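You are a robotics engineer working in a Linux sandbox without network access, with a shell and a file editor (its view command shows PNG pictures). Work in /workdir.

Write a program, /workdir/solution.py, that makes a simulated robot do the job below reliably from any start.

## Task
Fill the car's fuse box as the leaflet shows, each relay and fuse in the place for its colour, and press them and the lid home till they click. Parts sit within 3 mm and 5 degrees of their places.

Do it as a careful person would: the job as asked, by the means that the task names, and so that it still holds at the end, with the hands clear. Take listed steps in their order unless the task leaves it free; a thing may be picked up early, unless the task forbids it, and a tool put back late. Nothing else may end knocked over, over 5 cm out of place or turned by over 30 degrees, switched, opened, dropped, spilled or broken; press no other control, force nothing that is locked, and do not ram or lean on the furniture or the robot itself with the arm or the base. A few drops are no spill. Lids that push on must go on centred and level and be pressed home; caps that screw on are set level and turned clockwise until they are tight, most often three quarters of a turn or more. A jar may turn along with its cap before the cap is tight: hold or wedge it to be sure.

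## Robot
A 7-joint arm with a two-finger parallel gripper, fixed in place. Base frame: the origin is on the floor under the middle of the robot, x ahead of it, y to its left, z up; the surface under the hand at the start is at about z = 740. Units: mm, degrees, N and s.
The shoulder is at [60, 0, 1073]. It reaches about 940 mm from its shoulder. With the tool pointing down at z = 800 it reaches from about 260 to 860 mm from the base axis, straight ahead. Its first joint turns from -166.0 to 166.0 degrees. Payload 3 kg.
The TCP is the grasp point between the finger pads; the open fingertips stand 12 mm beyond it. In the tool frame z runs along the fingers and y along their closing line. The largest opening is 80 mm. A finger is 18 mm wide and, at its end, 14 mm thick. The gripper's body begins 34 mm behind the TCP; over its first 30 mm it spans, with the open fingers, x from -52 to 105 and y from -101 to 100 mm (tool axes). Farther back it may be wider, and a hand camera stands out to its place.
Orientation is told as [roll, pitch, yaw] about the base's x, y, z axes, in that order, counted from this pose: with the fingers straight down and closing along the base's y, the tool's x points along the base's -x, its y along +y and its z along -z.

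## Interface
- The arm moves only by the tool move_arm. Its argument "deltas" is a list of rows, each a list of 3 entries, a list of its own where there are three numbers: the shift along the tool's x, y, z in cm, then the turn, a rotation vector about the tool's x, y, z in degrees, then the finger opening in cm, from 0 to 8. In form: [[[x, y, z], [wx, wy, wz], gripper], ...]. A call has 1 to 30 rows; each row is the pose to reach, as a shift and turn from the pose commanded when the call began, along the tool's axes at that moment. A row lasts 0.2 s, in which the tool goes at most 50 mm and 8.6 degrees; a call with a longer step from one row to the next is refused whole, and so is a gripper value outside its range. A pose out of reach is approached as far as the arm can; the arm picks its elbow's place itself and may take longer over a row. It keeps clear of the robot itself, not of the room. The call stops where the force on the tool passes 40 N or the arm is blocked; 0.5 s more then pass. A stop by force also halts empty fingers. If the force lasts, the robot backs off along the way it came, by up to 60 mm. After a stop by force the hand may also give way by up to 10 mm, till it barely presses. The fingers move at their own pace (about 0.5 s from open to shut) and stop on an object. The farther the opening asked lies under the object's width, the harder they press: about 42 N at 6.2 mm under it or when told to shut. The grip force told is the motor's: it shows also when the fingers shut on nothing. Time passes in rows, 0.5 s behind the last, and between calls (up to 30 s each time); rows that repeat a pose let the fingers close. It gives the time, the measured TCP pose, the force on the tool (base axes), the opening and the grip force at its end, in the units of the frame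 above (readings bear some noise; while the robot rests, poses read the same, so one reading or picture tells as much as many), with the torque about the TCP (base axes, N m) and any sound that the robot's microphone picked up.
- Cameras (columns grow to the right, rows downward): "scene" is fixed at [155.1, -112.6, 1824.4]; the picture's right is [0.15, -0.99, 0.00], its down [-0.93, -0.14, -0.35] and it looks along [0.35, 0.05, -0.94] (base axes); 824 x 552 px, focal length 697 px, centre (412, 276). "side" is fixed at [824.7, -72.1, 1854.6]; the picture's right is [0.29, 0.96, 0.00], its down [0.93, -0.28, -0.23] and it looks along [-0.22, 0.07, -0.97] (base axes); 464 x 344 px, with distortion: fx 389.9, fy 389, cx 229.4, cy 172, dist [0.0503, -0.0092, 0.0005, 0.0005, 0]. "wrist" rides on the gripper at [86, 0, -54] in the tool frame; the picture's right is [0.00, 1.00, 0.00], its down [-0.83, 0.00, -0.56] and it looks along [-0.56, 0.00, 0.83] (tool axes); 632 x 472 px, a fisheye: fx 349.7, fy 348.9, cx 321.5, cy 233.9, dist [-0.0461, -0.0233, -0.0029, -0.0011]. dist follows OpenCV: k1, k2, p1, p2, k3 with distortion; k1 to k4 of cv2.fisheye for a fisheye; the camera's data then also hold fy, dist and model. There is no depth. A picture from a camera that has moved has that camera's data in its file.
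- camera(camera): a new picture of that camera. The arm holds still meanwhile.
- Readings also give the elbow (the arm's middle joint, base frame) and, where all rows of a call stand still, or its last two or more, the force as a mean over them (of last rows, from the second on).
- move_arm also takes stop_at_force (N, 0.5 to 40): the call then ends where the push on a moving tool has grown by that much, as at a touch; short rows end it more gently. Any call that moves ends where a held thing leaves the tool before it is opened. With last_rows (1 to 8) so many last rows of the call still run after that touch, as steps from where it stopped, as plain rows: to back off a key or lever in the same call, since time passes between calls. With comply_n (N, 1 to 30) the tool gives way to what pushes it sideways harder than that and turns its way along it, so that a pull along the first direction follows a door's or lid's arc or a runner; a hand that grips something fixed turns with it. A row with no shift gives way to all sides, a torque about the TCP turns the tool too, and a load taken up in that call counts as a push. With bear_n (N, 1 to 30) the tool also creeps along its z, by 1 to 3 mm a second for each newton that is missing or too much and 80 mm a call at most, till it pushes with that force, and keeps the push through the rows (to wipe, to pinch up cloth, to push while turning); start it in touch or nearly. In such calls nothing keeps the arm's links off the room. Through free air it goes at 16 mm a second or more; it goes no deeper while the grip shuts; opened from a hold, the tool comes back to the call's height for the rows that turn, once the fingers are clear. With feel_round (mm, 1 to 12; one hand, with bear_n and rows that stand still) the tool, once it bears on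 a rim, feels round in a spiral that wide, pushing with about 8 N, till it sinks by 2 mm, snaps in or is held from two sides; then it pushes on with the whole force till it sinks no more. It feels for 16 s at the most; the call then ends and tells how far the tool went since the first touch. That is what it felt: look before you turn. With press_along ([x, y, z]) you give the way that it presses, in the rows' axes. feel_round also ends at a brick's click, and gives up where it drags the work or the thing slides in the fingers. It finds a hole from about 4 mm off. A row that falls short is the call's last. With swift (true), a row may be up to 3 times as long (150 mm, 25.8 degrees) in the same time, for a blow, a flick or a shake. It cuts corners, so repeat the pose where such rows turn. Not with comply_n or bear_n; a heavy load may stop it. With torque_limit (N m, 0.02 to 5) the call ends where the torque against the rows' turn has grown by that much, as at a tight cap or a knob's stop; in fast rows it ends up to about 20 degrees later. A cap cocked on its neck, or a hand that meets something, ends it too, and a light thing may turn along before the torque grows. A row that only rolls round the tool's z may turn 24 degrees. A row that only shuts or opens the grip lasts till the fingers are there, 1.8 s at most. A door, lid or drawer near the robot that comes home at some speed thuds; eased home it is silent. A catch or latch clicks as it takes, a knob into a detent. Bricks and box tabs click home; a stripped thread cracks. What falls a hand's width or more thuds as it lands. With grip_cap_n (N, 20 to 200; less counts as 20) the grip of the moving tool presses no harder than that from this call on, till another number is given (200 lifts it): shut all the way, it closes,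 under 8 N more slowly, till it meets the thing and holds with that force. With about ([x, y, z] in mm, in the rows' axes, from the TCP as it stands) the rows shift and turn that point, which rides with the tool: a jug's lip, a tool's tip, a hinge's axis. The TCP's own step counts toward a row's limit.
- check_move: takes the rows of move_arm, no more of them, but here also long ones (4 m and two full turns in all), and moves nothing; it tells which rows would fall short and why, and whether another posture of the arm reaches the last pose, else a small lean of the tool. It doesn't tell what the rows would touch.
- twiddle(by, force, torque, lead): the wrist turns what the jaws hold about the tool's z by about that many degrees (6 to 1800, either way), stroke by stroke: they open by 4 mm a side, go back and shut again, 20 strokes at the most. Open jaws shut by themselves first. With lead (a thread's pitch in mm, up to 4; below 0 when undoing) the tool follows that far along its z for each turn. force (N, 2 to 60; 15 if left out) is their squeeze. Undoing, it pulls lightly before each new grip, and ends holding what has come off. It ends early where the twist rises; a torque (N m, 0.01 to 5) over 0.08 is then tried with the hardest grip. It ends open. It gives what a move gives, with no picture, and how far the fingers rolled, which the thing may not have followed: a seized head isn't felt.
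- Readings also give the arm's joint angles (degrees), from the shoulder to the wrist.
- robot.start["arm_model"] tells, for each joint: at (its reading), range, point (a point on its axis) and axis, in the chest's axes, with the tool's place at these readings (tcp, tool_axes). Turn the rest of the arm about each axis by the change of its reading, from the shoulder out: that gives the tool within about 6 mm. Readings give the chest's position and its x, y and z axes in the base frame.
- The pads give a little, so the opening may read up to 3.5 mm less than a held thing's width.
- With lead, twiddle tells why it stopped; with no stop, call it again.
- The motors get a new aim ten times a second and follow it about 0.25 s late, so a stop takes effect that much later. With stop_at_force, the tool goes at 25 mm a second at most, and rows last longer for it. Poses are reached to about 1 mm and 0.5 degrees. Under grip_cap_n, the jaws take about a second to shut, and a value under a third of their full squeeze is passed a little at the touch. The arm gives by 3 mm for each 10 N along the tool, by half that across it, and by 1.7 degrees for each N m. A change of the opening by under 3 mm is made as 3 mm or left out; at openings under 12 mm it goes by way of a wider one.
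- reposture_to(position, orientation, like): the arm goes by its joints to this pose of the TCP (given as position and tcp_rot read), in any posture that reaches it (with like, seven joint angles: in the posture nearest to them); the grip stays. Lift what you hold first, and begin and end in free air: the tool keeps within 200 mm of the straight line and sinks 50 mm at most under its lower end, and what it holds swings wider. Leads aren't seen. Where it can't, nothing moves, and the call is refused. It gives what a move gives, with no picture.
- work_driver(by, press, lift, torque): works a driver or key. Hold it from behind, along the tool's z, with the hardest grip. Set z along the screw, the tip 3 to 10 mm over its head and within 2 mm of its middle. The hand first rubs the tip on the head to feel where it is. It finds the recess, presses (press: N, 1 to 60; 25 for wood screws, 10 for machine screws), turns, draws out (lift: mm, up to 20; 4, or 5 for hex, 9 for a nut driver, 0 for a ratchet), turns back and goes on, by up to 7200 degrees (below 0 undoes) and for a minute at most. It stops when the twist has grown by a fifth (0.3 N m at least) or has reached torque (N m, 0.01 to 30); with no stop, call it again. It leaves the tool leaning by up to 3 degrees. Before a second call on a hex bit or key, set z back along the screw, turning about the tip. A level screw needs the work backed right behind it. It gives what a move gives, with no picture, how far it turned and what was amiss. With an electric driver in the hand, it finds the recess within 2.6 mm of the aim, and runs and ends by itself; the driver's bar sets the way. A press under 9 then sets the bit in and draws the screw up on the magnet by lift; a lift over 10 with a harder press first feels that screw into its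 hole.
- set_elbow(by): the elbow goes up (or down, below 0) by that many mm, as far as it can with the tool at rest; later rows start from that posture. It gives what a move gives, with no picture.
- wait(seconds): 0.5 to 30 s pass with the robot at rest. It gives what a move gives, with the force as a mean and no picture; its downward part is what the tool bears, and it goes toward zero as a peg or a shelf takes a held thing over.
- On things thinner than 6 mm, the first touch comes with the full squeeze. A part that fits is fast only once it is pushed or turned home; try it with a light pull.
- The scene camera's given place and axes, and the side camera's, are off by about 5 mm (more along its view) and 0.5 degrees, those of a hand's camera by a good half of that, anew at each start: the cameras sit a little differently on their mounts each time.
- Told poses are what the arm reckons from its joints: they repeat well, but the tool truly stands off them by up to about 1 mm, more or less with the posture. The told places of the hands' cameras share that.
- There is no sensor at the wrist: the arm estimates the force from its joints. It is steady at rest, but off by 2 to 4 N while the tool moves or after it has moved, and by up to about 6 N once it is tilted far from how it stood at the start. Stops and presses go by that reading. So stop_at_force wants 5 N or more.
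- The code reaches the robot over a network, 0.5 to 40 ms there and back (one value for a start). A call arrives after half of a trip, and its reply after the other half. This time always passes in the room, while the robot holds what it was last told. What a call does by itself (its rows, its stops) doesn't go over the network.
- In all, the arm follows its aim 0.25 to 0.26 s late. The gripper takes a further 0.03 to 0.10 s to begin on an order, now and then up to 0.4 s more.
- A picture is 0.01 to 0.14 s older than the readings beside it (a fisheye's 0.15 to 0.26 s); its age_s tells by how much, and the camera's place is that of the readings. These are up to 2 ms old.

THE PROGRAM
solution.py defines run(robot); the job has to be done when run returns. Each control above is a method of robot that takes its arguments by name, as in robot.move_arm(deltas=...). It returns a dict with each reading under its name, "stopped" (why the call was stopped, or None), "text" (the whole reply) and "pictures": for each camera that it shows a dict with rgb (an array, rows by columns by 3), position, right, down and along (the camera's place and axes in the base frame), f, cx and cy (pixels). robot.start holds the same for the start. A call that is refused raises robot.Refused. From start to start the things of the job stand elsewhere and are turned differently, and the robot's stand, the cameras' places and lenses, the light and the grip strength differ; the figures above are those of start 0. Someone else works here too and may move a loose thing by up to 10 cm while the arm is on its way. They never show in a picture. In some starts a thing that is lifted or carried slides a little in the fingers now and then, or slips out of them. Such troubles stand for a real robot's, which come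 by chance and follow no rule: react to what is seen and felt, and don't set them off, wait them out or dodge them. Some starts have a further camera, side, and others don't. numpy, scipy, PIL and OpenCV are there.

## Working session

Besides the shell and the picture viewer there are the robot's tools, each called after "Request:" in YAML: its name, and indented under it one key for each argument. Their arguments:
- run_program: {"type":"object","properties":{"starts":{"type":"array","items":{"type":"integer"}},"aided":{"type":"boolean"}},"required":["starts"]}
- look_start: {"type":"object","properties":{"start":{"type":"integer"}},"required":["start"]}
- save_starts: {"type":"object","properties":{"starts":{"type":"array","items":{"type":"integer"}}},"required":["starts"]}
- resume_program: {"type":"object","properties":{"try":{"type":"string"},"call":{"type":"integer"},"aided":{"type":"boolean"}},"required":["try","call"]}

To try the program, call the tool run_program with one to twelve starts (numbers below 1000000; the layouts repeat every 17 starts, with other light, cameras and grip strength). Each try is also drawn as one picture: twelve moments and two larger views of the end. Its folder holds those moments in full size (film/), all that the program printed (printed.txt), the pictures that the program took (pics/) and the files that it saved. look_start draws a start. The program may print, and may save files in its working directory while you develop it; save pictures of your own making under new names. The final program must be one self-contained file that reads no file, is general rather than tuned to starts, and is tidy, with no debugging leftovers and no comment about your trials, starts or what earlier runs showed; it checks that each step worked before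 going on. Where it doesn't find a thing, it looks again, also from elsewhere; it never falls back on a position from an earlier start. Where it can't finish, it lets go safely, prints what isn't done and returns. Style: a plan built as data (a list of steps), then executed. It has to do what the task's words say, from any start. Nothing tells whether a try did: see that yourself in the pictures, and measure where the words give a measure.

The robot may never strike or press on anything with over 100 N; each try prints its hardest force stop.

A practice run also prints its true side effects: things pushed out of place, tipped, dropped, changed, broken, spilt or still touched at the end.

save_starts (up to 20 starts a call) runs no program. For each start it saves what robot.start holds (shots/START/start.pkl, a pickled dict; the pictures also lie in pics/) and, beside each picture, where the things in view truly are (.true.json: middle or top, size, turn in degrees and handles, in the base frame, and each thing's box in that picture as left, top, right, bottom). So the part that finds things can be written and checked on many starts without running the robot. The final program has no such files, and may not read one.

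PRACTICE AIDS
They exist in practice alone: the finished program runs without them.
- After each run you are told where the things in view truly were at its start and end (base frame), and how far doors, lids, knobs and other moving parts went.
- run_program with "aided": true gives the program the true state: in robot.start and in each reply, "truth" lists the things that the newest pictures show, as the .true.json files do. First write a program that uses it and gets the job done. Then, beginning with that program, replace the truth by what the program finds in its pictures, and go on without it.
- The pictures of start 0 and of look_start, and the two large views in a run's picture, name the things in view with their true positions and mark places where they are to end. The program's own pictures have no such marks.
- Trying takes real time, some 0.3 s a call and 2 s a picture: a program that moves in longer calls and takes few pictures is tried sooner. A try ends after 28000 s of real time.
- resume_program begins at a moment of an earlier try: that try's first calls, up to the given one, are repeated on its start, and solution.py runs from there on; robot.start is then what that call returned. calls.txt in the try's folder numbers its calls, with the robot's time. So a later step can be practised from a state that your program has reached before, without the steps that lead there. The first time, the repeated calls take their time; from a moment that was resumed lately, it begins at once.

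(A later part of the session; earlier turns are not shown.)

Request:
run_program:
  starts: [6001,6002,6003,6004,6005,6006,6007,6008,6009]

```text
start 6001: the program ran to its end; ended at 1282 s after 1006 calls; force stops 0; side effects: none; picture: runs/067_start6001/film.png
truly, at the start (base frame, mm): fuse box middle [605.0, 20.0, 765.0], turned -90.0 degrees; blue fuse middle [695.0, 279.0, 748.0], turned -3.0 degrees; orange fuse middle [456.0, 261.0, 744.0], turned -33.0 degrees; yellow fuse middle [645.0, 220.0, 767.0], turned -90.0 degrees; green fuse middle [524.0, 241.0, 744.0], turned -141.0 degrees; yellow fuse middle [585.0, 300.0, 767.0], turned -90.0 degrees; red fuse middle [645.0, 340.0, 767.0], turned -90.0 degrees; green fuse middle [695.0, 383.0, 744.0], turned 170.0 degrees; orange fuse middle [459.0, 173.0, 744.0], turned 27.0 degrees; white relay middle [489.0, -332.0, 750.0], turned -16.0 degrees; black relay middle [555.0, -165.0, 768.0], turned -90.0 degrees; blue relay middle [733.0, -133.0, 756.0], turned 68.0 degrees; black relay middle [498.0, -380.0, 750.0], turned 162.0 degrees; green relay middle [555.0, -265.0, 768.0], turned -90.0 degrees; clear lid middle [713.0, -335.0, 777.0], turned -127.0 degrees; fuse stand middle [615.0, 280.0, 751.0], turned -90.0 degrees
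truly, at the end (base frame, mm): fuse box middle [605.0, 20.0, 765.0], turned -90.0 degrees; blue fuse middle [581.0, 93.0, 789.0], turned -90.0 degrees; orange fuse middle [581.0, 72.0, 789.0], turned -90.0 degrees; yellow fuse middle [581.0, 51.0, 789.0], turned -90.0 degrees; green fuse middle [581.0, 30.0, 789.0], turned -90.0 degrees; yellow fuse middle [581.0, 9.0, 789.0], turned -90.0 degrees; red fuse middle [581.0, -12.0, 789.0], turned -90.0 degrees; green fuse middle [581.0, -33.0, 789.0], turned -90.0 degrees; orange fuse middle [581.0, -54.0, 789.0], turned -90.0 degrees; white relay middle [637.0, 88.0, 792.0], turned -90.0 degrees; black relay middle [637.0, 54.0, 793.0], turned -90.0 degrees; blue relay middle [637.0, 20.0, 792.0], turned -90.0 degrees; black relay middle [637.0, -14.0, 793.0], turned -90.0 degrees; green relay middle [637.0, -48.0, 792.0], turned -90.0 degrees; clear lid middle [605.0, 20.0, 804.0], turned -90.0 degrees; fuse box leaflet middle [881.0, 18.0, 873.0], turned -94.0 degrees
Done.

start 6002: the program ran to its end; ended at 1361 s after 1037 calls; force stops 0; side effects: none; picture: runs/067_start6002/film.png
truly, at the start (base frame, mm): fuse box middle [491.0, 397.0, 765.0], turned 26.0 degrees; blue fuse middle [285.0, 506.0, 744.0], turned -170.0 degrees; orange fuse middle [215.0, 630.0, 744.0], turned -145.0 degrees; yellow fuse middle [370.0, 479.0, 747.0], turned -65.0 degrees; green fuse middle [279.0, 619.0, 767.0], turned -45.0 degrees; yellow fuse middle [364.0, 708.0, 744.0], turned 115.0 degrees; red fuse middle [473.0, 567.0, 744.0], turned -29.0 degrees; green fuse middle [411.0, 651.0, 744.0], turned -177.0 degrees; orange fuse middle [364.0, 534.0, 767.0], turned -45.0 degrees; white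 relay middle [734.0, 26.0, 750.0], turned -26.0 degrees; black relay middle [564.0, 232.0, 750.0], turned 94.0 degrees; blue relay middle [683.0, 345.0, 758.0], turned 136.0 degrees; black relay middle [674.0, 93.0, 750.0], turned 99.0 degrees; green relay middle [688.0, 175.0, 768.0], turned -44.0 degrees; clear lid middle [843.0, 243.0, 780.0], turned -150.0 degrees; fuse stand middle [343.0, 598.0, 751.0], turned -45.0 degrees
truly, at the end (base frame, mm): fuse box middle [491.0, 397.0, 765.0], turned 26.0 degrees; blue fuse middle [436.0, 342.0, 789.0], turned 26.0 degrees; orange fuse middle [568.0, 408.0, 789.0], turned 26.0 degrees; yellow fuse middle [474.0, 361.0, 789.0], turned 26.0 degrees; green fuse middle [493.0, 370.0, 789.0], turned 26.0 degrees; yellow fuse middle [512.0, 380.0, 789.0], turned 26.0 degrees; red fuse middle [530.0, 389.0, 789.0], turned 26.0 degrees; green fuse middle [549.0, 399.0, 789.0], turned 26.0 degrees; orange fuse middle [455.0, 352.0, 789.0], turned 26.0 degrees; white relay middle [416.0, 395.0, 793.0], turned 26.0 degrees; black relay middle [508.0, 440.0, 792.0], turned 26.0 degrees; blue relay middle [477.0, 425.0, 792.0], turned 26.0 degrees; black relay middle [447.0, 410.0, 793.0], turned 26.0 degrees; green relay middle [538.0, 455.0, 793.0], turned 26.0 degrees; clear lid middle [491.0, 397.0, 804.0], turned -154.0 degrees; fuse stand middle [343.0, 597.0, 751.0], turned -45.0 degrees
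Done.

start 6003: the program ran to its end; ended at 1421 s after 1099 calls; force stops 0; side effects: none; picture: runs/067_start6003/film.png
truly, at the start (base frame, mm): fuse box middle [578.0, 398.0, 765.0], turned 41.0 degrees; blue fuse middle [395.0, 679.0, 767.0], turned -46.0 degrees; orange fuse middle [380.0, 608.0, 767.0], turned -46.0 degrees; yellow fuse middle [451.0, 621.0, 767.0], turned -46.0 degrees; green fuse middle [324.0, 666.0, 767.0], turned -46.0 degrees; yellow fuse middle [338.0, 741.0, 748.0], turned 132.0 degrees; red fuse middle [421.0, 725.0, 747.0], turned 8.0 degrees; green fuse middle [423.0, 650.0, 767.0], turned -46.0 degrees; orange fuse middle [481.0, 659.0, 747.0], turned 44.0 degrees; white relay middle [695.0, 109.0, 750.0], turned -78.0 degrees; black relay middle [594.0, 236.0, 750.0], turned 135.0 degrees; blue relay middle [698.0, 234.0, 768.0], turned -48.0 degrees; black relay middle [761.0, 50.0, 750.0], turned 108.0 degrees; green relay middle [732.0, 197.0, 768.0], turned -48.0 degrees; clear lid middle [817.0, 275.0, 780.0], turned -48.0 degrees; relay stand middle [787.0, 248.0, 750.0], turned -48.0 degrees
truly, at the end (base frame, mm): fuse box middle [577.0, 398.0, 765.0], turned 41.0 degrees; blue fuse middle [538.0, 331.0, 789.0], turned 41.0 degrees; orange fuse middle [554.0, 345.0, 789.0], turned 41.0 degrees; yellow fuse middle [570.0, 359.0, 789.0], turned 41.0 degrees; green fuse middle [585.0, 373.0, 789.0], turned -139.0 degrees; yellow fuse middle [601.0, 387.0, 789.0], turned 41.0 degrees; red fuse middle [617.0, 401.0, 789.0], turned 41.0 degrees; green fuse middle [633.0, 414.0, 789.0], turned 41.0 degrees; orange fuse middle [648.0, 428.0, 789.0], turned 41.0 degrees; white relay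 middle [505.0, 377.0, 793.0], turned 41.0 degrees; black relay middle [531.0, 399.0, 793.0], turned 41.0 degrees; blue relay middle [556.0, 422.0, 792.0], turned 41.0 degrees; black relay middle [582.0, 444.0, 793.0], turned 41.0 degrees; green relay middle [608.0, 466.0, 793.0], turned 41.0 degrees; clear lid middle [577.0, 398.0, 804.0], turned -139.0 degrees; fuse box leaflet middle [770.0, 634.0, 873.0], turned -52.0 degrees
Done.

start 6004: the program ran to its end; ended at 1347 s after 1025 calls; force stops 0; side effects: none; picture: runs/067_start6004/film.png
truly, at the start (base frame, mm): fuse box middle [605.0, -130.0, 765.0], turned -90.0 degrees; blue fuse middle [533.0, 223.0, 744.0], turned -81.0 degrees; orange fuse middle [638.0, 23.0, 744.0], turned 80.0 degrees; yellow fuse middle [645.0, 70.0, 767.0], turned -90.0 degrees; green fuse middle [699.0, 46.0, 744.0], turned -113.0 degrees; yellow fuse middle [585.0, 150.0, 767.0], turned -90.0 degrees; red fuse middle [645.0, 190.0, 767.0], turned -90.0 degrees; green fuse middle [602.0, 242.0, 744.0], turned -41.0 degrees; orange fuse middle [532.0, 130.0, 744.0], turned -112.0 degrees; white relay middle [555.0, -465.0, 768.0], turned -90.0 degrees; black relay middle [546.0, -276.0, 750.0], turned -5.0 degrees; blue relay middle [663.0, -283.0, 756.0], turned 90.0 degrees; black relay middle [468.0, -499.0, 750.0], turned 165.0 degrees; green relay middle [555.0, -415.0, 768.0], turned -90.0 degrees; clear lid middle [691.0, -479.0, 780.0], turned -122.0 degrees; relay stand middle [630.0, -415.0, 750.0], turned -90.0 degrees
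truly, at the end (base frame, mm): fuse box middle [605.0, -130.0, 765.0], turned -90.0 degrees; blue fuse middle [581.0, -56.0, 789.0], turned -90.0 degrees; orange fuse middle [581.0, -203.0, 789.0], turned -90.0 degrees; yellow fuse middle [581.0, -98.0, 789.0], turned -90.0 degrees; green fuse middle [581.0, -182.0, 789.0], turned -90.0 degrees; yellow fuse middle [581.0, -140.0, 789.0], turned -90.0 degrees; red fuse middle [581.0, -161.0, 789.0], turned -90.0 degrees; green fuse middle [581.0, -119.0, 789.0], turned -90.0 degrees; orange fuse middle [581.0, -77.0, 789.0], turned -90.0 degrees; white relay middle [637.0, -62.0, 793.0], turned -90.0 degrees; black relay middle [637.0, -164.0, 792.0], turned -90.0 degrees; blue relay middle [637.0, -130.0, 792.0], turned -90.0 degrees; black relay middle [637.0, -96.0, 793.0], turned -90.0 degrees; green relay middle [637.0, -198.0, 793.0], turned -90.0 degrees; clear lid middle [605.0, -130.0, 804.0], turned 90.0 degrees; fuse box leaflet middle [894.0, -126.0, 873.0], turned -97.0 degrees
Done.

start 6005: the program ran to its end; ended at 1633 s after 1213 calls; force stops 0; side effects: none; picture: runs/067_start6005/film.png
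truly, at the start (base frame, mm): fuse box middle [459.0, 528.0, 765.0], turned -117.0 degrees; blue fuse middle [315.0, 739.0, 767.0], turned -45.0 degrees; orange fuse middle [238.0, 661.0, 747.0], turned -146.0 degrees; yellow fuse middle [406.0, 716.0, 747.0], turned -141.0 degrees; green fuse middle [376.0, 766.0, 744.0], turned -176.0 degrees; yellow fuse middle [231.0, 774.0, 749.0], turned 143.0 degrees; red fuse middle [197.0, 683.0, 744.0], turned 19.0 degrees; green fuse middle [338.0, 611.0, 768.0], turned -135.0 degrees; orange fuse middle [381.0, 634.0, 749.0], turned -45.0 degrees; white relay middle [752.0, 238.0, 758.0], turned -40.0 degrees; black relay middle [555.0, 378.0, 750.0], turned 29.0 degrees; blue relay middle [647.0, 457.0, 756.0], turned 135.0 degrees; black relay middle [728.0, 151.0, 750.0], turned 142.0 degrees; green relay middle [651.0, 276.0, 768.0], turned -45.0 degrees; clear lid middle [812.0, 354.0, 779.0], turned 160.0 degrees
truly, at the end (base frame, mm): fuse box middle [459.0, 528.0, 765.0], turned -117.0 degrees; blue fuse middle [471.0, 605.0, 789.0], turned -117.0 degrees; orange fuse middle [462.0, 586.0, 789.0], turned -117.0 degrees; yellow fuse middle [433.0, 530.0, 789.0], turned 63.0 degrees; green fuse middle [442.0, 549.0, 789.0], turned -117.0 degrees; yellow fuse middle [452.0, 567.0, 789.0], turned -117.0 degrees; red fuse middle [424.0, 511.0, 789.0], turned 63.0 degrees; green fuse middle [413.0, 493.0, 789.0], turned -117.0 degrees; orange fuse middle [404.0, 474.0, 789.0], turned -117.0 degrees; white relay middle [518.0, 574.0, 792.0], turned -117.0 degrees; black relay middle [472.0, 483.0, 792.0], turned -117.0 degrees; blue relay middle [487.0, 514.0, 793.0], turned -117.0 degrees; black relay middle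 [503.0, 544.0, 793.0], turned -117.0 degrees; green relay middle [457.0, 453.0, 793.0], turned -117.0 degrees; clear lid middle [459.0, 528.0, 804.0], turned -117.0 degrees; fuse stand middle [307.0, 710.0, 751.0], turned -45.0 degrees
Done.

start 6006: the program ran to its end; ended at 1520 s after 1151 calls; force stops 0; side effects: none; picture: runs/067_start6006/film.png
truly, at the start (base frame, mm): fuse box middle [414.0, 513.0, 765.0], turned -45.0 degrees; blue fuse middle [179.0, 791.0, 747.0], turned 135.0 degrees; orange fuse middle [315.0, 765.0, 744.0], turned 52.0 degrees; yellow fuse middle [215.0, 822.0, 751.0], turned 154.0 degrees; green fuse middle [201.0, 630.0, 747.0], turned -137.0 degrees; yellow fuse middle [202.0, 697.0, 767.0], turned -45.0 degrees; red fuse middle [216.0, 767.0, 767.0], turned -45.0 degrees; green fuse middle [355.0, 716.0, 744.0], turned 175.0 degrees; orange fuse middle [103.0, 541.0, 744.0], turned 113.0 degrees; white relay middle [722.0, 230.0, 756.0], turned -56.0 degrees; black relay middle [466.0, 324.0, 750.0], turned 127.0 degrees; blue relay middle [542.0, 413.0, 758.0], turned 128.0 degrees; black relay middle [605.0, 184.0, 754.0], turned -135.0 degrees; green relay middle [580.0, 276.0, 768.0], turned -45.0 degrees; clear lid middle [661.0, 357.0, 780.0], turned -45.0 degrees
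truly, at the end (base frame, mm): fuse box middle [414.0, 512.0, 765.0], turned -45.0 degrees; blue fuse middle [345.0, 547.0, 789.0], turned -45.0 degrees; orange fuse middle [449.0, 443.0, 789.0], turned -45.0 degrees; yellow fuse middle [404.0, 488.0, 789.0], turned -45.0 degrees; green fuse middle [389.0, 503.0, 789.0], turned -45.0 degrees; yellow fuse middle [374.0, 518.0, 789.0], turned -45.0 degrees; red fuse middle [419.0, 473.0, 789.0], turned -45.0 degrees; green fuse middle [434.0, 458.0, 789.0], turned -45.0 degrees; orange fuse middle [360.0, 533.0, 789.0], turned -45.0 degrees; white relay middle [388.0, 583.0, 792.0], turned -45.0 degrees; black relay middle [460.0, 511.0, 793.0], turned -45.0 degrees; blue relay middle [437.0, 535.0, 793.0], turned -45.0 degrees; black relay middle [413.0, 559.0, 792.0], turned -45.0 degrees; green relay middle [485.0, 487.0, 793.0], turned -45.0 degrees; clear lid middle [414.0, 512.0, 804.0], turned -45.0 degrees; fuse box leaflet middle [607.0, 719.0, 873.0], turned -35.0 degrees
Done.

start 6007: the program ran to its end; ended at 1264 s after 975 calls; force stops 0; side effects: none; picture: runs/067_start6007/film.png
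truly, at the start (base frame, mm): fuse box middle [603.0, 415.0, 765.0], turned -64.0 degrees; blue fuse middle [491.0, 532.0, 749.0], turned -45.0 degrees; orange fuse middle [511.0, 625.0, 744.0], turned 122.0 degrees; yellow fuse middle [477.0, 576.0, 767.0], turned -45.0 degrees; green fuse middle [294.0, 616.0, 747.0], turned 131.0 degrees; yellow fuse middle [457.0, 496.0, 749.0], turned -47.0 degrees; red fuse middle [392.0, 661.0, 767.0], turned -45.0 degrees; green fuse middle [499.0, 670.0, 744.0], turned 22.0 degrees; orange fuse middle [435.0, 534.0, 767.0], turned -45.0 degrees; white relay middle [747.0, 100.0, 750.0], turned -17.0 degrees; black relay middle [633.0, 206.0, 750.0], turned 133.0 degrees; blue relay middle [738.0, 201.0, 768.0], turned -47.0 degrees; black relay middle [825.0, 36.0, 750.0], turned 65.0 degrees; green relay middle [772.0, 165.0, 768.0], turned -47.0 degrees; clear lid middle [923.0, 227.0, 780.0], turned -8.0 degrees
truly, at the end (base frame, mm): fuse box middle [603.0, 415.0, 765.0], turned -65.0 degrees; blue fuse middle [550.0, 471.0, 789.0], turned -65.0 degrees; orange fuse middle [613.0, 338.0, 789.0], turned -65.0 degrees; yellow fuse middle [568.0, 433.0, 789.0], turned -65.0 degrees; green fuse middle [577.0, 414.0, 789.0], turned -65.0 degrees; yellow fuse middle [586.0, 395.0, 789.0], turned -65.0 degrees; red fuse middle [595.0, 376.0, 789.0], turned -65.0 degrees; green fuse middle [604.0, 357.0, 789.0], turned 115.0 degrees; orange fuse middle [559.0, 452.0, 789.0], turned -65.0 degrees; white relay middle [603.0, 490.0, 793.0], turned -65.0 degrees; black relay middle [647.0, 398.0, 793.0], turned -65.0 degrees; blue relay middle [632.0, 429.0, 792.0], turned -65.0 degrees; black relay middle [618.0, 460.0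, 793.0], turned -65.0 degrees; green relay middle [661.0, 367.0, 792.0], turned -65.0 degrees; clear lid middle [603.0, 415.0, 804.0], turned 116.0 degrees; fuse box leaflet middle [793.0, 626.0, 873.0], turned -39.0 degrees
Done.

start 6008: the program ran to its end; ended at 1356 s after 1039 calls; force stops 0; side effects: none; picture: runs/067_start6008/film.png
truly, at the start (base frame, mm): fuse box middle [665.0, 66.0, 765.0], turned -90.0 degrees; blue fuse middle [680.0, 226.0, 748.0], turned -78.0 degrees; orange fuse middle [651.0, 450.0, 744.0], turned 75.0 degrees; yellow fuse middle [586.0, 390.0, 767.0], turned -87.0 degrees; green fuse middle [564.0, 462.0, 744.0], turned 62.0 degrees; yellow fuse middle [557.0, 225.0, 750.0], turned -49.0 degrees; red fuse middle [645.0, 390.0, 767.0], turned -90.0 degrees; green fuse middle [487.0, 364.0, 744.0], turned 121.0 degrees; orange fuse middle [696.0, 273.0, 744.0], turned 97.0 degrees; white relay middle [479.0, -285.0, 750.0], turned -42.0 degrees; black relay middle [555.0, -115.0, 768.0], turned -90.0 degrees; blue relay middle [555.0, -165.0, 768.0], turned -90.0 degrees; black relay middle [502.0, -344.0, 750.0], turned -40.0 degrees; green relay middle [695.0, -81.0, 755.0], turned 94.0 degrees; clear lid middle [699.0, -315.0, 777.0], turned -130.0 degrees
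truly, at the end (base frame, mm): fuse box middle [665.0, 66.0, 765.0], turned -90.0 degrees; blue fuse middle [641.0, 140.0, 789.0], turned -90.0 degrees; orange fuse middle [641.0, 119.0, 789.0], turned -90.0 degrees; yellow fuse middle [641.0, 98.0, 789.0], turned -90.0 degrees; green fuse middle [641.0, 77.0, 789.0], turned -90.0 degrees; yellow fuse middle [641.0, 56.0, 789.0], turned -90.0 degrees; red fuse middle [641.0, 35.0, 789.0], turned -90.0 degrees; green fuse middle [640.0, 14.0, 789.0], turned -90.0 degrees; orange fuse middle [641.0, -7.0, 789.0], turned -90.0 degrees; white relay middle [697.0, 134.0, 793.0], turned -90.0 degrees; black relay middle [697.0, 32.0, 792.0], turned -90.0 degrees; blue relay middle [697.0, 66.0, 792.0], turned -90.0 degrees; black relay middle [697.0, 100.0, 792.0], turned -90.0 degrees; green relay middle [697.0, -2.0, 792.0], turned -90.0 degrees; clear lid middle [665.0, 66.0, 804.0], turned -90.0 degrees; fuse box leaflet middle [888.0, 53.0, 873.0], turned -97.0 degrees
Done.

start 6009: the program ran to its end; ended at 1340 s after 1033 calls; force stops 0; side effects: none; picture: runs/067_start6009/film.png
truly, at the start (base frame, mm): fuse box middle [605.0, -80.0, 765.0], turned -90.0 degrees; blue fuse middle [556.0, 285.0, 748.0], turned 91.0 degrees; orange fuse middle [581.0, 64.0, 744.0], turned -155.0 degrees; yellow fuse middle [660.0, 71.0, 744.0], turned -4.0 degrees; green fuse middle [610.0, 285.0, 747.0], turned 85.0 degrees; yellow fuse middle [701.0, 154.0, 744.0], turned -95.0 degrees; red fuse middle [649.0, 282.0, 749.0], turned 90.0 degrees; green fuse middle [645.0, 160.0, 767.0], turned -90.0 degrees; orange fuse middle [716.0, 231.0, 744.0], turned 67.0 degrees; white relay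 middle [612.0, -504.0, 752.0], turned -94.0 degrees; black relay middle [549.0, -225.0, 752.0], turned 86.0 degrees; blue relay middle [555.0, -315.0, 768.0], turned -90.0 degrees; black relay middle [505.0, -488.0, 750.0], turned -13.0 degrees; green relay middle [555.0, -365.0, 768.0], turned -90.0 degrees; clear lid middle [670.0, -365.0, 780.0], turned -90.0 degrees; fuse stand middle [615.0, 180.0, 751.0], turned -90.0 degrees
truly, at the end (base frame, mm): fuse box middle [605.0, -80.0, 765.0], turned -90.0 degrees; blue fuse middle [581.0, -6.0, 789.0], turned -90.0 degrees; orange fuse middle [581.0, -153.0, 789.0], turned -90.0 degrees; yellow fuse middle [581.0, -48.0, 789.0], turned -90.0 degrees; green fuse middle [581.0, -132.0, 789.0], turned -90.0 degrees; yellow fuse middle [581.0, -90.0, 789.0], turned -90.0 degrees; red fuse middle [581.0, -111.0, 789.0], turned -90.0 degrees; green fuse middle [581.0, -69.0, 789.0], turned -90.0 degrees; orange fuse middle [581.0, -27.0, 789.0], turned -90.0 degrees; white relay middle [637.0, -12.0, 793.0], turned -90.0 degrees; black relay middle [637.0, -114.0, 793.0], turned -90.0 degrees; blue relay middle [637.0, -80.0, 792.0], turned -90.0 degrees; black relay middle [637.0, -46.0, 793.0], turned -90.0 degrees; green relay middle [637.0, -148.0, 792.0], turned -90.0 degrees; clear lid middle [605.0, -80.0, 804.0], turned -90.0 degrees; fuse box leaflet middle [883.0, 16.0, 873.0], turned -94.0 degrees
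Done.
```

```bash
cd /workdir; cmp solution.py dev/final.py && cmp solution.py runs/067_start6009/solution.py && cp solution.py dev/final_067.py && echo same; ls runs | tail -3
```

```text
same
067_start6007
067_start6008
067_start6009
```

Request:
run_program:
  starts: [6010,6011,6012,6013,6014,6015,6016,6017]

```text
start 6010: the program ran to its end; ended at 1524 s after 1162 calls; force stops 0; side effects: none; picture: runs/068_start6010/film.png
truly, at the start (base frame, mm): fuse box middle [484.0, 513.0, 765.0], turned -45.0 degrees; blue fuse middle [262.0, 792.0, 755.0], turned 135.0 degrees; orange fuse middle [420.0, 719.0, 744.0], turned -80.0 degrees; yellow fuse middle [369.0, 774.0, 744.0], turned -177.0 degrees; green fuse middle [202.0, 691.0, 744.0], turned 32.0 degrees; yellow fuse middle [272.0, 696.0, 767.0], turned -45.0 degrees; red fuse middle [395.0, 641.0, 747.0], turned -100.0 degrees; green fuse middle [309.0, 823.0, 744.0], turned 151.0 degrees; orange fuse middle [329.0, 640.0, 767.0], turned -45.0 degrees; white relay middle [650.0, 156.0, 750.0], turned -111.0 degrees; black relay middle [524.0, 314.0, 750.0], turned -36.0 degrees; blue relay middle [615.0, 311.0, 768.0], turned -45.0 degrees; black relay middle [721.0, 148.0, 750.0], turned -89.0 degrees; green relay middle [675.0, 307.0, 758.0], turned 37.0 degrees; clear lid middle [815.0, 350.0, 780.0], turned -127.0 degrees
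truly, at the end (base frame, mm): fuse box middle [484.0, 512.0, 765.0], turned -45.0 degrees; blue fuse middle [415.0, 547.0, 789.0], turned -45.0 degrees; orange fuse middle [519.0, 443.0, 789.0], turned -45.0 degrees; yellow fuse middle [475.0, 488.0, 789.0], turned -45.0 degrees; green fuse middle [460.0, 503.0, 789.0], turned 135.0 degrees; yellow fuse middle [445.0, 518.0, 789.0], turned -45.0 degrees; red fuse middle [490.0, 473.0, 789.0], turned -45.0 degrees; green fuse middle [504.0, 458.0, 789.0], turned -45.0 degrees; orange fuse middle [430.0, 532.0, 789.0], turned -45.0 degrees; white relay middle [459.0, 583.0, 793.0], turned -45.0 degrees; black relay middle [483.0, 559.0, 792.0], turned -45.0 degrees; blue relay middle [507.0, 535.0, 792.0], turned -45.0 degrees; black relay middle [531.0, 511.0, 793.0], turned -45.0 degrees; green relay middle [555.0, 487.0, 793.0], turned -45.0 degrees; clear lid middle [484.0, 512.0, 804.0], turned -45.0 degrees; fuse box leaflet middle [613.0, 756.0, 873.0], turned -47.0 degrees
Done.

start 6011: the program ran to its end; ended at 1332 s after 1065 calls; force stops 0; side effects: none; picture: runs/068_start6011/film.png
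truly, at the start (base frame, mm): fuse box middle [605.0, -130.0, 765.0], turned -90.0 degrees; blue fuse middle [708.0, 246.0, 744.0], turned -9.0 degrees; orange fuse middle [585.0, 110.0, 767.0], turned -90.0 degrees; yellow fuse middle [642.0, 25.0, 747.0], turned -151.0 degrees; green fuse middle [713.0, 158.0, 744.0], turned -158.0 degrees; yellow fuse middle [708.0, 64.0, 744.0], turned -123.0 degrees; red fuse middle [576.0, 22.0, 744.0], turned 144.0 degrees; green fuse middle [537.0, 185.0, 749.0], turned 178.0 degrees; orange fuse middle [585.0, 70.0, 767.0], turned -90.0 degrees; white relay middle [515.0, -559.0, 750.0], turned 102.0 degrees; black relay middle [555.0, -315.0, 768.0], turned -90.0 degrees; blue relay middle [702.0, -297.0, 758.0], turned 73.0 degrees; black relay middle [484.0, -479.0, 750.0], turned 178.0 degrees; green relay middle [749.0, -381.0, 754.0], turned 0.0 degrees; clear lid middle [719.0, -489.0, 779.0], turned 16.0 degrees
truly, at the end (base frame, mm): fuse box middle [605.0, -130.0, 765.0], turned -90.0 degrees; blue fuse middle [581.0, -56.0, 789.0], turned -90.0 degrees; orange fuse middle [581.0, -203.0, 789.0], turned -90.0 degrees; yellow fuse middle [581.0, -140.0, 789.0], turned -90.0 degrees; green fuse middle [581.0, -119.0, 789.0], turned -90.0 degrees; yellow fuse middle [581.0, -98.0, 789.0], turned -90.0 degrees; red fuse middle [581.0, -161.0, 789.0], turned -90.0 degrees; green fuse middle [581.0, -182.0, 789.0], turned -90.0 degrees; orange fuse middle [581.0, -77.0, 789.0], turned -90.0 degrees; white relay middle [637.0, -62.0, 792.0], turned -90.0 degrees; black relay middle [637.0, -164.0, 793.0], turned -90.0 degrees; blue relay middle [637.0, -130.0, 792.0], turned -90.0 degrees; black relay middle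 [637.0, -96.0, 793.0], turned -90.0 degrees; green relay middle [637.0, -198.0, 793.0], turned -90.0 degrees; clear lid middle [605.0, -130.0, 804.0], turned 90.0 degrees; fuse box leaflet middle [899.0, -72.0, 873.0], turned -103.0 degrees
Done.

start 6012: the program ran to its end; ended at 1469 s after 1158 calls; force stops 0; side effects: none; picture: runs/068_start6012/film.png
truly, at the start (base frame, mm): fuse box middle [605.0, -15.0, 765.0], turned 0.0 degrees; blue fuse middle [484.0, 368.0, 744.0], turned -92.0 degrees; orange fuse middle [436.0, 139.0, 744.0], turned -31.0 degrees; yellow fuse middle [626.0, 341.0, 744.0], turned 118.0 degrees; green fuse middle [585.0, 290.0, 767.0], turned -90.0 degrees; yellow fuse middle [696.0, 193.0, 747.0], turned -8.0 degrees; red fuse middle [645.0, 290.0, 767.0], turned -90.0 degrees; green fuse middle [645.0, 210.0, 767.0], turned -90.0 degrees; orange fuse middle [534.0, 186.0, 747.0], turned -139.0 degrees; white relay middle [460.0, -402.0, 750.0], turned -100.0 degrees; black relay middle [486.0, -185.0, 750.0], turned -118.0 degrees; blue relay middle [555.0, -265.0, 768.0], turned -90.0 degrees; black relay middle [514.0, -423.0, 752.0], turned -180.0 degrees; green relay middle [555.0, -315.0, 768.0], turned -90.0 degrees; clear lid middle [670.0, -315.0, 780.0], turned -90.0 degrees; relay stand middle [630.0, -315.0, 750.0], turned -90.0 degrees
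truly, at the end (base frame, mm): fuse box middle [605.0, -15.0, 765.0], turned 0.0 degrees; blue fuse middle [531.0, -39.0, 789.0], turned 0.0 degrees; orange fuse middle [552.0, -39.0, 789.0], turned 180.0 degrees; yellow fuse middle [615.0, -39.0, 789.0], turned 0.0 degrees; green fuse middle [594.0, -39.0, 789.0], turned 0.0 degrees; yellow fuse middle [573.0, -39.0, 789.0], turned 0.0 degrees; red fuse middle [636.0, -39.0, 789.0], turned 0.0 degrees; green fuse middle [657.0, -39.0, 789.0], turned 0.0 degrees; orange fuse middle [678.0, -39.0, 789.0], turned 0.0 degrees; white relay middle [537.0, 17.0, 792.0], turned 0.0 degrees; black relay middle [639.0, 17.0, 793.0], turned 0.0 degrees; blue relay middle [605.0, 17.0, 793.0], turned 0.0 degrees; black relay middle [571.0, 17.0, 792.0], turned 0.0 degrees; green relay middle [673.0, 17.0, 793.0], turned 0.0 degrees; clear lid middle [605.0, -15.0, 804.0], turned 179.0 degrees; fuse stand middle [615.0, 230.0, 751.0], turned -90.0 degrees
Done.

start 6013: the program ran to its end; ended at 1348 s after 1039 calls; force stops 0; side effects: none; picture: runs/068_start6013/film.png
truly, at the start (base frame, mm): fuse box middle [484.0, 442.0, 765.0], turned -45.0 degrees; blue fuse middle [345.0, 716.0, 744.0], turned 159.0 degrees; orange fuse middle [258.0, 751.0, 744.0], turned 39.0 degrees; yellow fuse middle [380.0, 541.0, 744.0], turned 29.0 degrees; green fuse middle [244.0, 654.0, 767.0], turned -45.0 degrees; yellow fuse middle [191.0, 687.0, 744.0], turned 133.0 degrees; red fuse middle [428.0, 610.0, 749.0], turned -5.0 degrees; green fuse middle [343.0, 640.0, 767.0], turned -45.0 degrees; orange fuse middle [403.0, 573.0, 744.0], turned 35.0 degrees; white relay middle [658.0, 124.0,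 750.0], turned 108.0 degrees; black relay middle [580.0, 276.0, 768.0], turned -45.0 degrees; blue relay middle [615.0, 366.0, 753.0], turned 135.0 degrees; black relay middle [698.0, 93.0, 754.0], turned -123.0 degrees; green relay middle [651.0, 205.0, 768.0], turned -45.0 degrees; clear lid middle [817.0, 266.0, 778.0], turned 80.0 degrees; relay stand middle [704.0, 258.0, 750.0], turned -45.0 degrees
truly, at the end (base frame, mm): fuse box middle [484.0, 442.0, 765.0], turned -45.0 degrees; blue fuse middle [416.0, 477.0, 789.0], turned -45.0 degrees; orange fuse middle [430.0, 462.0, 789.0], turned -45.0 degrees; yellow fuse middle [475.0, 417.0, 789.0], turned -45.0 degrees; green fuse middle [460.0, 432.0, 789.0], turned -45.0 degrees; yellow fuse middle [445.0, 447.0, 789.0], turned -45.0 degrees; red fuse middle [489.0, 402.0, 789.0], turned -45.0 degrees; green fuse middle [504.0, 387.0, 789.0], turned -45.0 degrees; orange fuse middle [519.0, 373.0, 789.0], turned -45.0 degrees; white relay middle [459.0, 512.0, 793.0], turned -45.0 degrees; black relay middle [483.0, 489.0, 792.0], turned -45.0 degrees; blue relay middle [507.0, 464.0, 792.0], turned -45.0 degrees; black relay middle [531.0, 440.0, 792.0], turned -45.0 degrees; green relay middle [555.0, 417.0, 793.0], turned -45.0 degrees; clear lid middle [484.0, 442.0, 804.0], turned 135.0 degrees; fuse box leaflet middle [680.0, 658.0, 873.0], turned -57.0 degrees
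Done.

start 6014: the program ran to its end; ended at 1291 s after 1025 calls; force stops 0; side effects: none; picture: runs/068_start6014/film.png
truly, at the start (base frame, mm): fuse box middle [484.0, 442.0, 765.0], turned -45.0 degrees; blue fuse middle [330.0, 516.0, 747.0], turned 105.0 degrees; orange fuse middle [371.0, 684.0, 744.0], turned 58.0 degrees; yellow fuse middle [371.0, 612.0, 767.0], turned -45.0 degrees; green fuse middle [244.0, 654.0, 767.0], turned -45.0 degrees; yellow fuse middle [132.0, 609.0, 744.0], turned -23.0 degrees; red fuse middle [286.0, 697.0, 767.0], turned -45.0 degrees; green fuse middle [232.0, 530.0, 744.0], turned -124.0 degrees; orange fuse middle [167.0, 691.0, 744.0], turned 65.0 degrees; white relay middle [661.0, 95.0, 750.0], turned 83.0 degrees; black relay middle [520.0, 249.0, 750.0], turned 120.0 degrees; blue relay middle [588.0, 334.0, 754.0], turned 135.0 degrees; black relay middle [793.0, 158.0, 752.0], turned -36.0 degrees; green relay middle [651.0, 205.0, 768.0], turned -45.0 degrees; clear lid middle [732.0, 286.0, 780.0], turned -45.0 degrees
truly, at the end (base frame, mm): fuse box middle [484.0, 442.0, 765.0], turned -45.0 degrees; blue fuse middle [415.0, 477.0, 789.0], turned 135.0 degrees; orange fuse middle [519.0, 373.0, 789.0], turned -45.0 degrees; yellow fuse middle [475.0, 417.0, 789.0], turned -45.0 degrees; green fuse middle [504.0, 388.0, 789.0], turned -45.0 degrees; yellow fuse middle [445.0, 447.0, 789.0], turned -45.0 degrees; red fuse middle [489.0, 402.0, 789.0], turned -45.0 degrees; green fuse middle [460.0, 432.0, 789.0], turned -45.0 degrees; orange fuse middle [430.0, 462.0, 789.0], turned -45.0 degrees; white relay middle [459.0, 513.0, 792.0], turned -45.0 degrees; black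 relay middle [483.0, 488.0, 793.0], turned -45.0 degrees; blue relay middle [507.0, 465.0, 792.0], turned -45.0 degrees; black relay middle [531.0, 440.0, 792.0], turned -45.0 degrees; green relay middle [555.0, 416.0, 792.0], turned -45.0 degrees; clear lid middle [484.0, 442.0, 804.0], turned -45.0 degrees; fuse box leaflet middle [673.0, 659.0, 873.0], turned -37.0 degrees
Done.

start 6015: the program ran to its end; ended at 1474 s after 1125 calls; force stops 0; side effects: none; picture: runs/068_start6015/film.png
truly, at the start (base frame, mm): fuse box middle [401.0, -439.0, 765.0], turned -149.0 degrees; blue fuse middle [633.0, -279.0, 767.0], turned -135.0 degrees; orange fuse middle [641.0, -343.0, 748.0], turned -61.0 degrees; yellow fuse middle [607.0, -375.0, 744.0], turned -137.0 degrees; green fuse middle [474.0, -292.0, 749.0], turned 154.0 degrees; yellow fuse middle [533.0, -365.0, 744.0], turned -57.0 degrees; red fuse middle [704.0, -231.0, 748.0], turned 45.0 degrees; green fuse middle [692.0, -307.0, 744.0], turned 83.0 degrees; orange fuse middle [541.0, -200.0, 744.0], turned 129.0 degrees; white relay middle [109.0, -758.0, 752.0], turned -168.0 degrees; black relay middle [219.0, -475.0, 750.0], turned 168.0 degrees; blue relay middle [205.0, -580.0, 768.0], turned -135.0 degrees; black relay middle [63.0, -618.0, 750.0], turned -129.0 degrees; green relay middle [170.0, -615.0, 768.0], turned -135.0 degrees; clear lid middle [251.0, -697.0, 780.0], turned -135.0 degrees; relay stand middle [223.0, -668.0, 750.0], turned -135.0 degrees
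truly, at the end (base frame, mm): fuse box middle [401.0, -439.0, 765.0], turned -149.0 degrees; blue fuse middle [452.0, -381.0, 789.0], turned -149.0 degrees; orange fuse middle [326.0, -456.0, 789.0], turned -149.0 degrees; yellow fuse middle [380.0, -424.0, 789.0], turned -149.0 degrees; green fuse middle [344.0, -446.0, 789.0], turned -149.0 degrees; yellow fuse middle [416.0, -403.0, 789.0], turned 31.0 degrees; red fuse middle [362.0, -435.0, 789.0], turned -149.0 degrees; green fuse middle [398.0, -413.0, 789.0], turned -149.0 degrees; orange fuse middle [434.0, -391.0, 789.0], turned -149.0 degrees; white relay middle [476.0, -431.0, 793.0], turned -149.0 degrees; black relay middle [388.0, -484.0, 792.0], turned -149.0 degrees; blue relay middle [417.0, -466.0, 793.0], turned -149.0 degrees; black relay middle [447.0, -449.0, 793.0], turned -149.0 degrees; green relay middle [359.0, -501.0, 793.0], turned -149.0 degrees; clear lid middle [401.0, -439.0, 804.0], turned 31.0 degrees; fuse box leaflet middle [621.0, -661.0, 873.0], turned -143.0 degrees
Done.

start 6016: the program ran to its end; ended at 1742 s after 1292 calls; force stops 0; side effects: none; picture: runs/068_start6016/film.png
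truly, at the start (base frame, mm): fuse box middle [556.0, 429.0, 765.0], turned 125.0 degrees; blue fuse middle [350.0, 633.0, 767.0], turned -45.0 degrees; orange fuse middle [402.0, 694.0, 744.0], turned -175.0 degrees; yellow fuse middle [438.0, 619.0, 744.0], turned -51.0 degrees; green fuse middle [225.0, 503.0, 744.0], turned -103.0 degrees; yellow fuse middle [308.0, 590.0, 767.0], turned -45.0 degrees; red fuse middle [360.0, 695.0, 749.0], turned -39.0 degrees; green fuse middle [455.0, 564.0, 749.0], turned -43.0 degrees; orange fuse middle [300.0, 519.0, 744.0], turned -145.0 degrees; white relay middle [683.0, 101.0, 752.0], turned -162.0 degrees; black relay middle [556.0, 229.0, 750.0], turned -170.0 degrees; blue relay middle [691.0, 285.0, 758.0], turned -111.0 degrees; black relay middle [769.0, 55.0, 754.0], turned -33.0 degrees; green relay middle [708.0, 203.0, 758.0], turned -158.0 degrees; clear lid middle [864.0, 234.0, 778.0], turned 54.0 degrees; fuse stand middle [343.0, 598.0, 751.0], turned -45.0 degrees
truly, at the end (base frame, mm): fuse box middle [556.0, 428.0, 765.0], turned 125.0 degrees; blue fuse middle [617.0, 381.0, 789.0], turned 125.0 degrees; orange fuse middle [534.0, 503.0, 789.0], turned 125.0 degrees; yellow fuse middle [569.0, 451.0, 789.0], turned -55.0 degrees; green fuse middle [581.0, 433.0, 789.0], turned 125.0 degrees; yellow fuse middle [594.0, 416.0, 789.0], turned 125.0 degrees; red fuse middle [557.0, 468.0, 789.0], turned -55.0 degrees; green fuse middle [545.0, 485.0, 789.0], turned -55.0 degrees; orange fuse middle [605.0, 399.0, 789.0], turned 125.0 degrees; white relay middle [568.0, 354.0, 792.0], turned -55.0 degrees; black relay middle [549.0, 383.0, 793.0], turned -55.0 degrees; blue relay middle [530.0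, 410.0, 792.0], turned -55.0 degrees; black relay middle [510.0, 438.0, 793.0], turned -55.0 degrees; green relay middle [491.0, 466.0, 793.0], turned -55.0 degrees; clear lid middle [556.0, 428.0, 804.0], turned 125.0 degrees; fuse box leaflet middle [651.0, 650.0, 873.0], turned -44.0 degrees
Done.

start 6017: the program ran to its end; ended at 1327 s after 1023 calls; force stops 0; side effects: none; picture: runs/068_start6017/film.png
truly, at the start (base frame, mm): fuse box middle [661.0, -35.0, 765.0], turned -173.0 degrees; blue fuse middle [747.0, 168.0, 744.0], turned 12.0 degrees; orange fuse middle [635.0, 160.0, 767.0], turned -90.0 degrees; yellow fuse middle [484.0, 144.0, 744.0], turned -101.0 degrees; green fuse middle [651.0, 285.0, 748.0], turned 89.0 degrees; yellow fuse middle [757.0, 94.0, 744.0], turned -53.0 degrees; red fuse middle [695.0, 240.0, 767.0], turned -90.0 degrees; green fuse middle [695.0, 160.0, 767.0], turned -90.0 degrees; orange fuse middle [692.0, 70.0, 745.0], turned -102.0 degrees; white relay middle [569.0, -503.0, 754.0], turned -130.0 degrees; black relay middle [609.0, -222.0, 753.0], turned 90.0 degrees; blue relay middle [605.0, -315.0, 768.0], turned -90.0 degrees; black relay middle [694.0, -503.0, 751.0], turned -45.0 degrees; green relay middle [605.0, -365.0, 768.0], turned -90.0 degrees; clear lid middle [720.0, -365.0, 780.0], turned -90.0 degrees; fuse stand middle [665.0, 180.0, 751.0], turned -90.0 degrees
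truly, at the end (base frame, mm): fuse box middle [661.0, -35.0, 765.0], turned -173.0 degrees; blue fuse middle [731.0, -3.0, 789.0], turned -173.0 degrees; orange fuse middle [710.0, -5.0, 789.0], turned -173.0 degrees; yellow fuse middle [689.0, -7.0, 789.0], turned -173.0 degrees; green fuse middle [606.0, -18.0, 789.0], turned -173.0 degrees; yellow fuse middle [648.0, -13.0, 789.0], turned -173.0 degrees; red fuse middle [627.0, -15.0, 789.0], turned -173.0 degrees; green fuse middle [668.0, -10.0, 789.0], turned -173.0 degrees; orange fuse middle [585.0, -20.0, 789.0], turned -173.0 degrees; white relay middle [732.0, -59.0, 792.0], turned -173.0 degrees; black relay middle [631.0, -71.0, 793.0], turned -173.0 degrees; blue relay middle [665.0, -67.0, 792.0], turned -173.0 degrees; black relay middle [699.0, -63.0, 792.0], turned -173.0 degrees; green relay middle [597.0, -75.0, 792.0], turned -173.0 degrees; clear lid middle [661.0, -35.0, 804.0], turned -173.0 degrees; fuse stand middle [665.0, 180.0, 751.0], turned -90.0 degrees
Done.
```

```bash
cd /workdir; python3 - <<'E'
import re
s=open('dev/check_end.py').read()
new='''D={
6001:"605 20 -90|581 93 581 72 581 51 581 30 581 9 581 -12 581 -33 581 -54|637 88 637 54 637 20 637 -14 637 -48|605 20",
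6002:"491 397 26|436 342 568 408 474 361 493 370 512 380 530 389 549 399 455 352|416 395 508 440 477 425 447 410 538 455|491 397",
6003:"577 398 41|538 331 554 345 570 359 585 373 601 387 617 401 633 414 648 428|505 377 531 399 556 422 582 444 608 466|577 398",
6004:"605 -130 -90|581 -56 581 -203 581 -98 581 -182 581 -140 581 -161 581 -119 581 -77|637 -62 637 -164 637 -130 637 -96 637 -198|605 -130",
6005:"459 528 -117|471 605 462 586 433 530 442 549 452 567 424 511 413 493 404 474|518 574 472 483 487 514 503 544 457 453|459 528",
6006:"414 512 -45|345 547 449 443 404 488 389 503 374 518 419 473 434 458 360 533|388 583 460 511 437 535 413 559 485 487|414 512",
6007:"603 415 -65|550 471 613 338 568 433 577 414 586 395 595 376 604 357 559 452|603 490 647 398 632 429 618 460 661 367|603 415",
6008:"665 66 -90|641 140 641 119 641 98 641 77 641 56 641 35 640 14 641 -7|697 134 697 32 697 66 697 100 697 -2|665 66",
6009:"605 -80 -90|581 -6 581 -153 581 -48 581 -132 581 -90 581 -111 581 -69 581 -27|637 -12 637 -114 637 -80 637 -46 637 -148|605 -80",
6010:"484 512 -45|415 547 519 443 475 488 460 503 445 518 490 473 504 458 430 532|459 583 483 559 507 535 531 511 555 487|484 512",
6011:"605 -130 -90|581 -56 581 -203 581 -140 581 -119 581 -98 581 -161 581 -182 581 -77|637 -62 637 -164 637 -130 637 -96 637 -198|605 -130",
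6012:"605 -15 0|531 -39 552 -39 615 -39 594 -39 573 -39 636 -39 657 -39 678 -39|537 17 639 17 605 17 571 17 673 17|605 -15",
6013:"484 442 -45|416 477 430 462 475 417 460 432 445 447 489 402 504 387 519 373|459 512 483 489 507 464 531 440 555 417|484 442",
6014:"484 442 -45|415 477 519 373 475 417 504 388 445 447 489 402 460 432 430 462|459 513 483 488 507 465 531 440 555 416|484 442",
6015:"401 -439 -149|452 -381 326 -456 380 -424 344 -446 416 -403 362 -435 398 -413 434 -391|476 -431 388 -484 417 -466 447 -449 359 -501|401 -439",
6016:"556 428 125|617 381 534 503 569 451 581 433 594 416 557 468 545 485 605 399|568 354 549 383 530 410 510 438 491 466|556 428",
6017:"661 -35 -173|731 -3 710 -5 689 -7 606 -18 648 -13 627 -15 668 -10 585 -20|732 -59 631 -71 665 -67 699 -63 597 -75|661 -35",
}
'''
s=s[:s.index('D={')]+new+s[s.index('F=['):]
open('dev/check_end.py','w').write(s)
E
python3 dev/check_end.py; ls runs/068_start6010 runs/068_start6010/film; ls runs/068_start6010/pics | head -4; ls runs/068_start6010/pics | tail -3; python3 -c "
from PIL import Image; import glob
for f in sorted(glob.glob('/workdir/runs/068_start6010/film/*')): print(f[-14:],Image.open(f).size)"
```

```text
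6001 colours right worst 0.5 mm lid off 0.0
6002 colours right worst 1.3 mm lid off 0.0
6003 colours right worst 1.1 mm lid off 0.0
6004 colours right worst 0.5 mm lid off 0.0
6005 colours right worst 1.2 mm lid off 0.0
6006 colours right worst 1.0 mm lid off 0.0
6007 colours right worst 0.8 mm lid off 0.0
6008 colours right worst 1.1 mm lid off 0.0
6009 colours right worst 0.5 mm lid off 0.0
6010 colours right worst 0.7 mm lid off 0.0
6011 colours right worst 0.5 mm lid off 0.0
6012 colours right worst 0.5 mm lid off 0.0
6013 colours right worst 0.9 mm lid off 0.0
6014 colours right worst 0.8 mm lid off 0.0
6015 colours right worst 0.9 mm lid off 0.0
6016 colours right worst 1.2 mm lid off 0.0
6017 colours right worst 0.8 mm lid off 0.0
runs/068_start6010:
calls.txt
film
film.png
pics
printed.txt
solution.py

runs/068_start6010/film:
00_0s.png
01_63s.png
02_100s.png
03_164s.png
04_234s.png
05_362s.png
06_499s.png
07_732s.png
08_856s.png
09_1058s.png
10_1236s.png
11_1524s.png
000_scene.json
000_scene.png
000_side.json
000_side.png
994_wrist.png
997_wrist.json
997_wrist.png
film/00_0s.png (640, 400)
ilm/01_63s.png (640, 400)
lm/02_100s.png (640, 400)
lm/03_164s.png (640, 400)
lm/04_234s.png (640, 400)
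lm/05_362s.png (640, 400)
lm/06_499s.png (640, 400)
lm/07_732s.png (640, 400)
lm/08_856s.png (640, 400)
m/09_1058s.png (640, 400)
m/10_1236s.png (640, 400)
m/11_1524s.png (640, 400)
```

```bash
cd /workdir; python3 - <<'E'
import cv2,glob,numpy as np
runs=sorted(glob.glob('runs/06[78]_start*'),key=lambda r:r[-4:])
tiles=[]
for r in runs:
    f=sorted(glob.glob(r+'/film/*.png')); a,b=cv2.imread(f[0]),cv2.imread(f[-1])
    t=np.hstack([cv2.resize(x,(480,300),interpolation=cv2.INTER_AREA) for x in (a,b)]); cv2.putText(t,r[-4:],(5,22),0,.8,(0,255,255),2); tiles.append(t)
tiles.append(tiles[0]*0)
for k,(i,j) in enumerate(((0,10),(10,18))):
    cv2.imwrite(f'v/end{k}.png',np.vstack([np.hstack(tiles[m:m+2]) for m in range(i,j,2)]))
E
```

```text
(no output)
```

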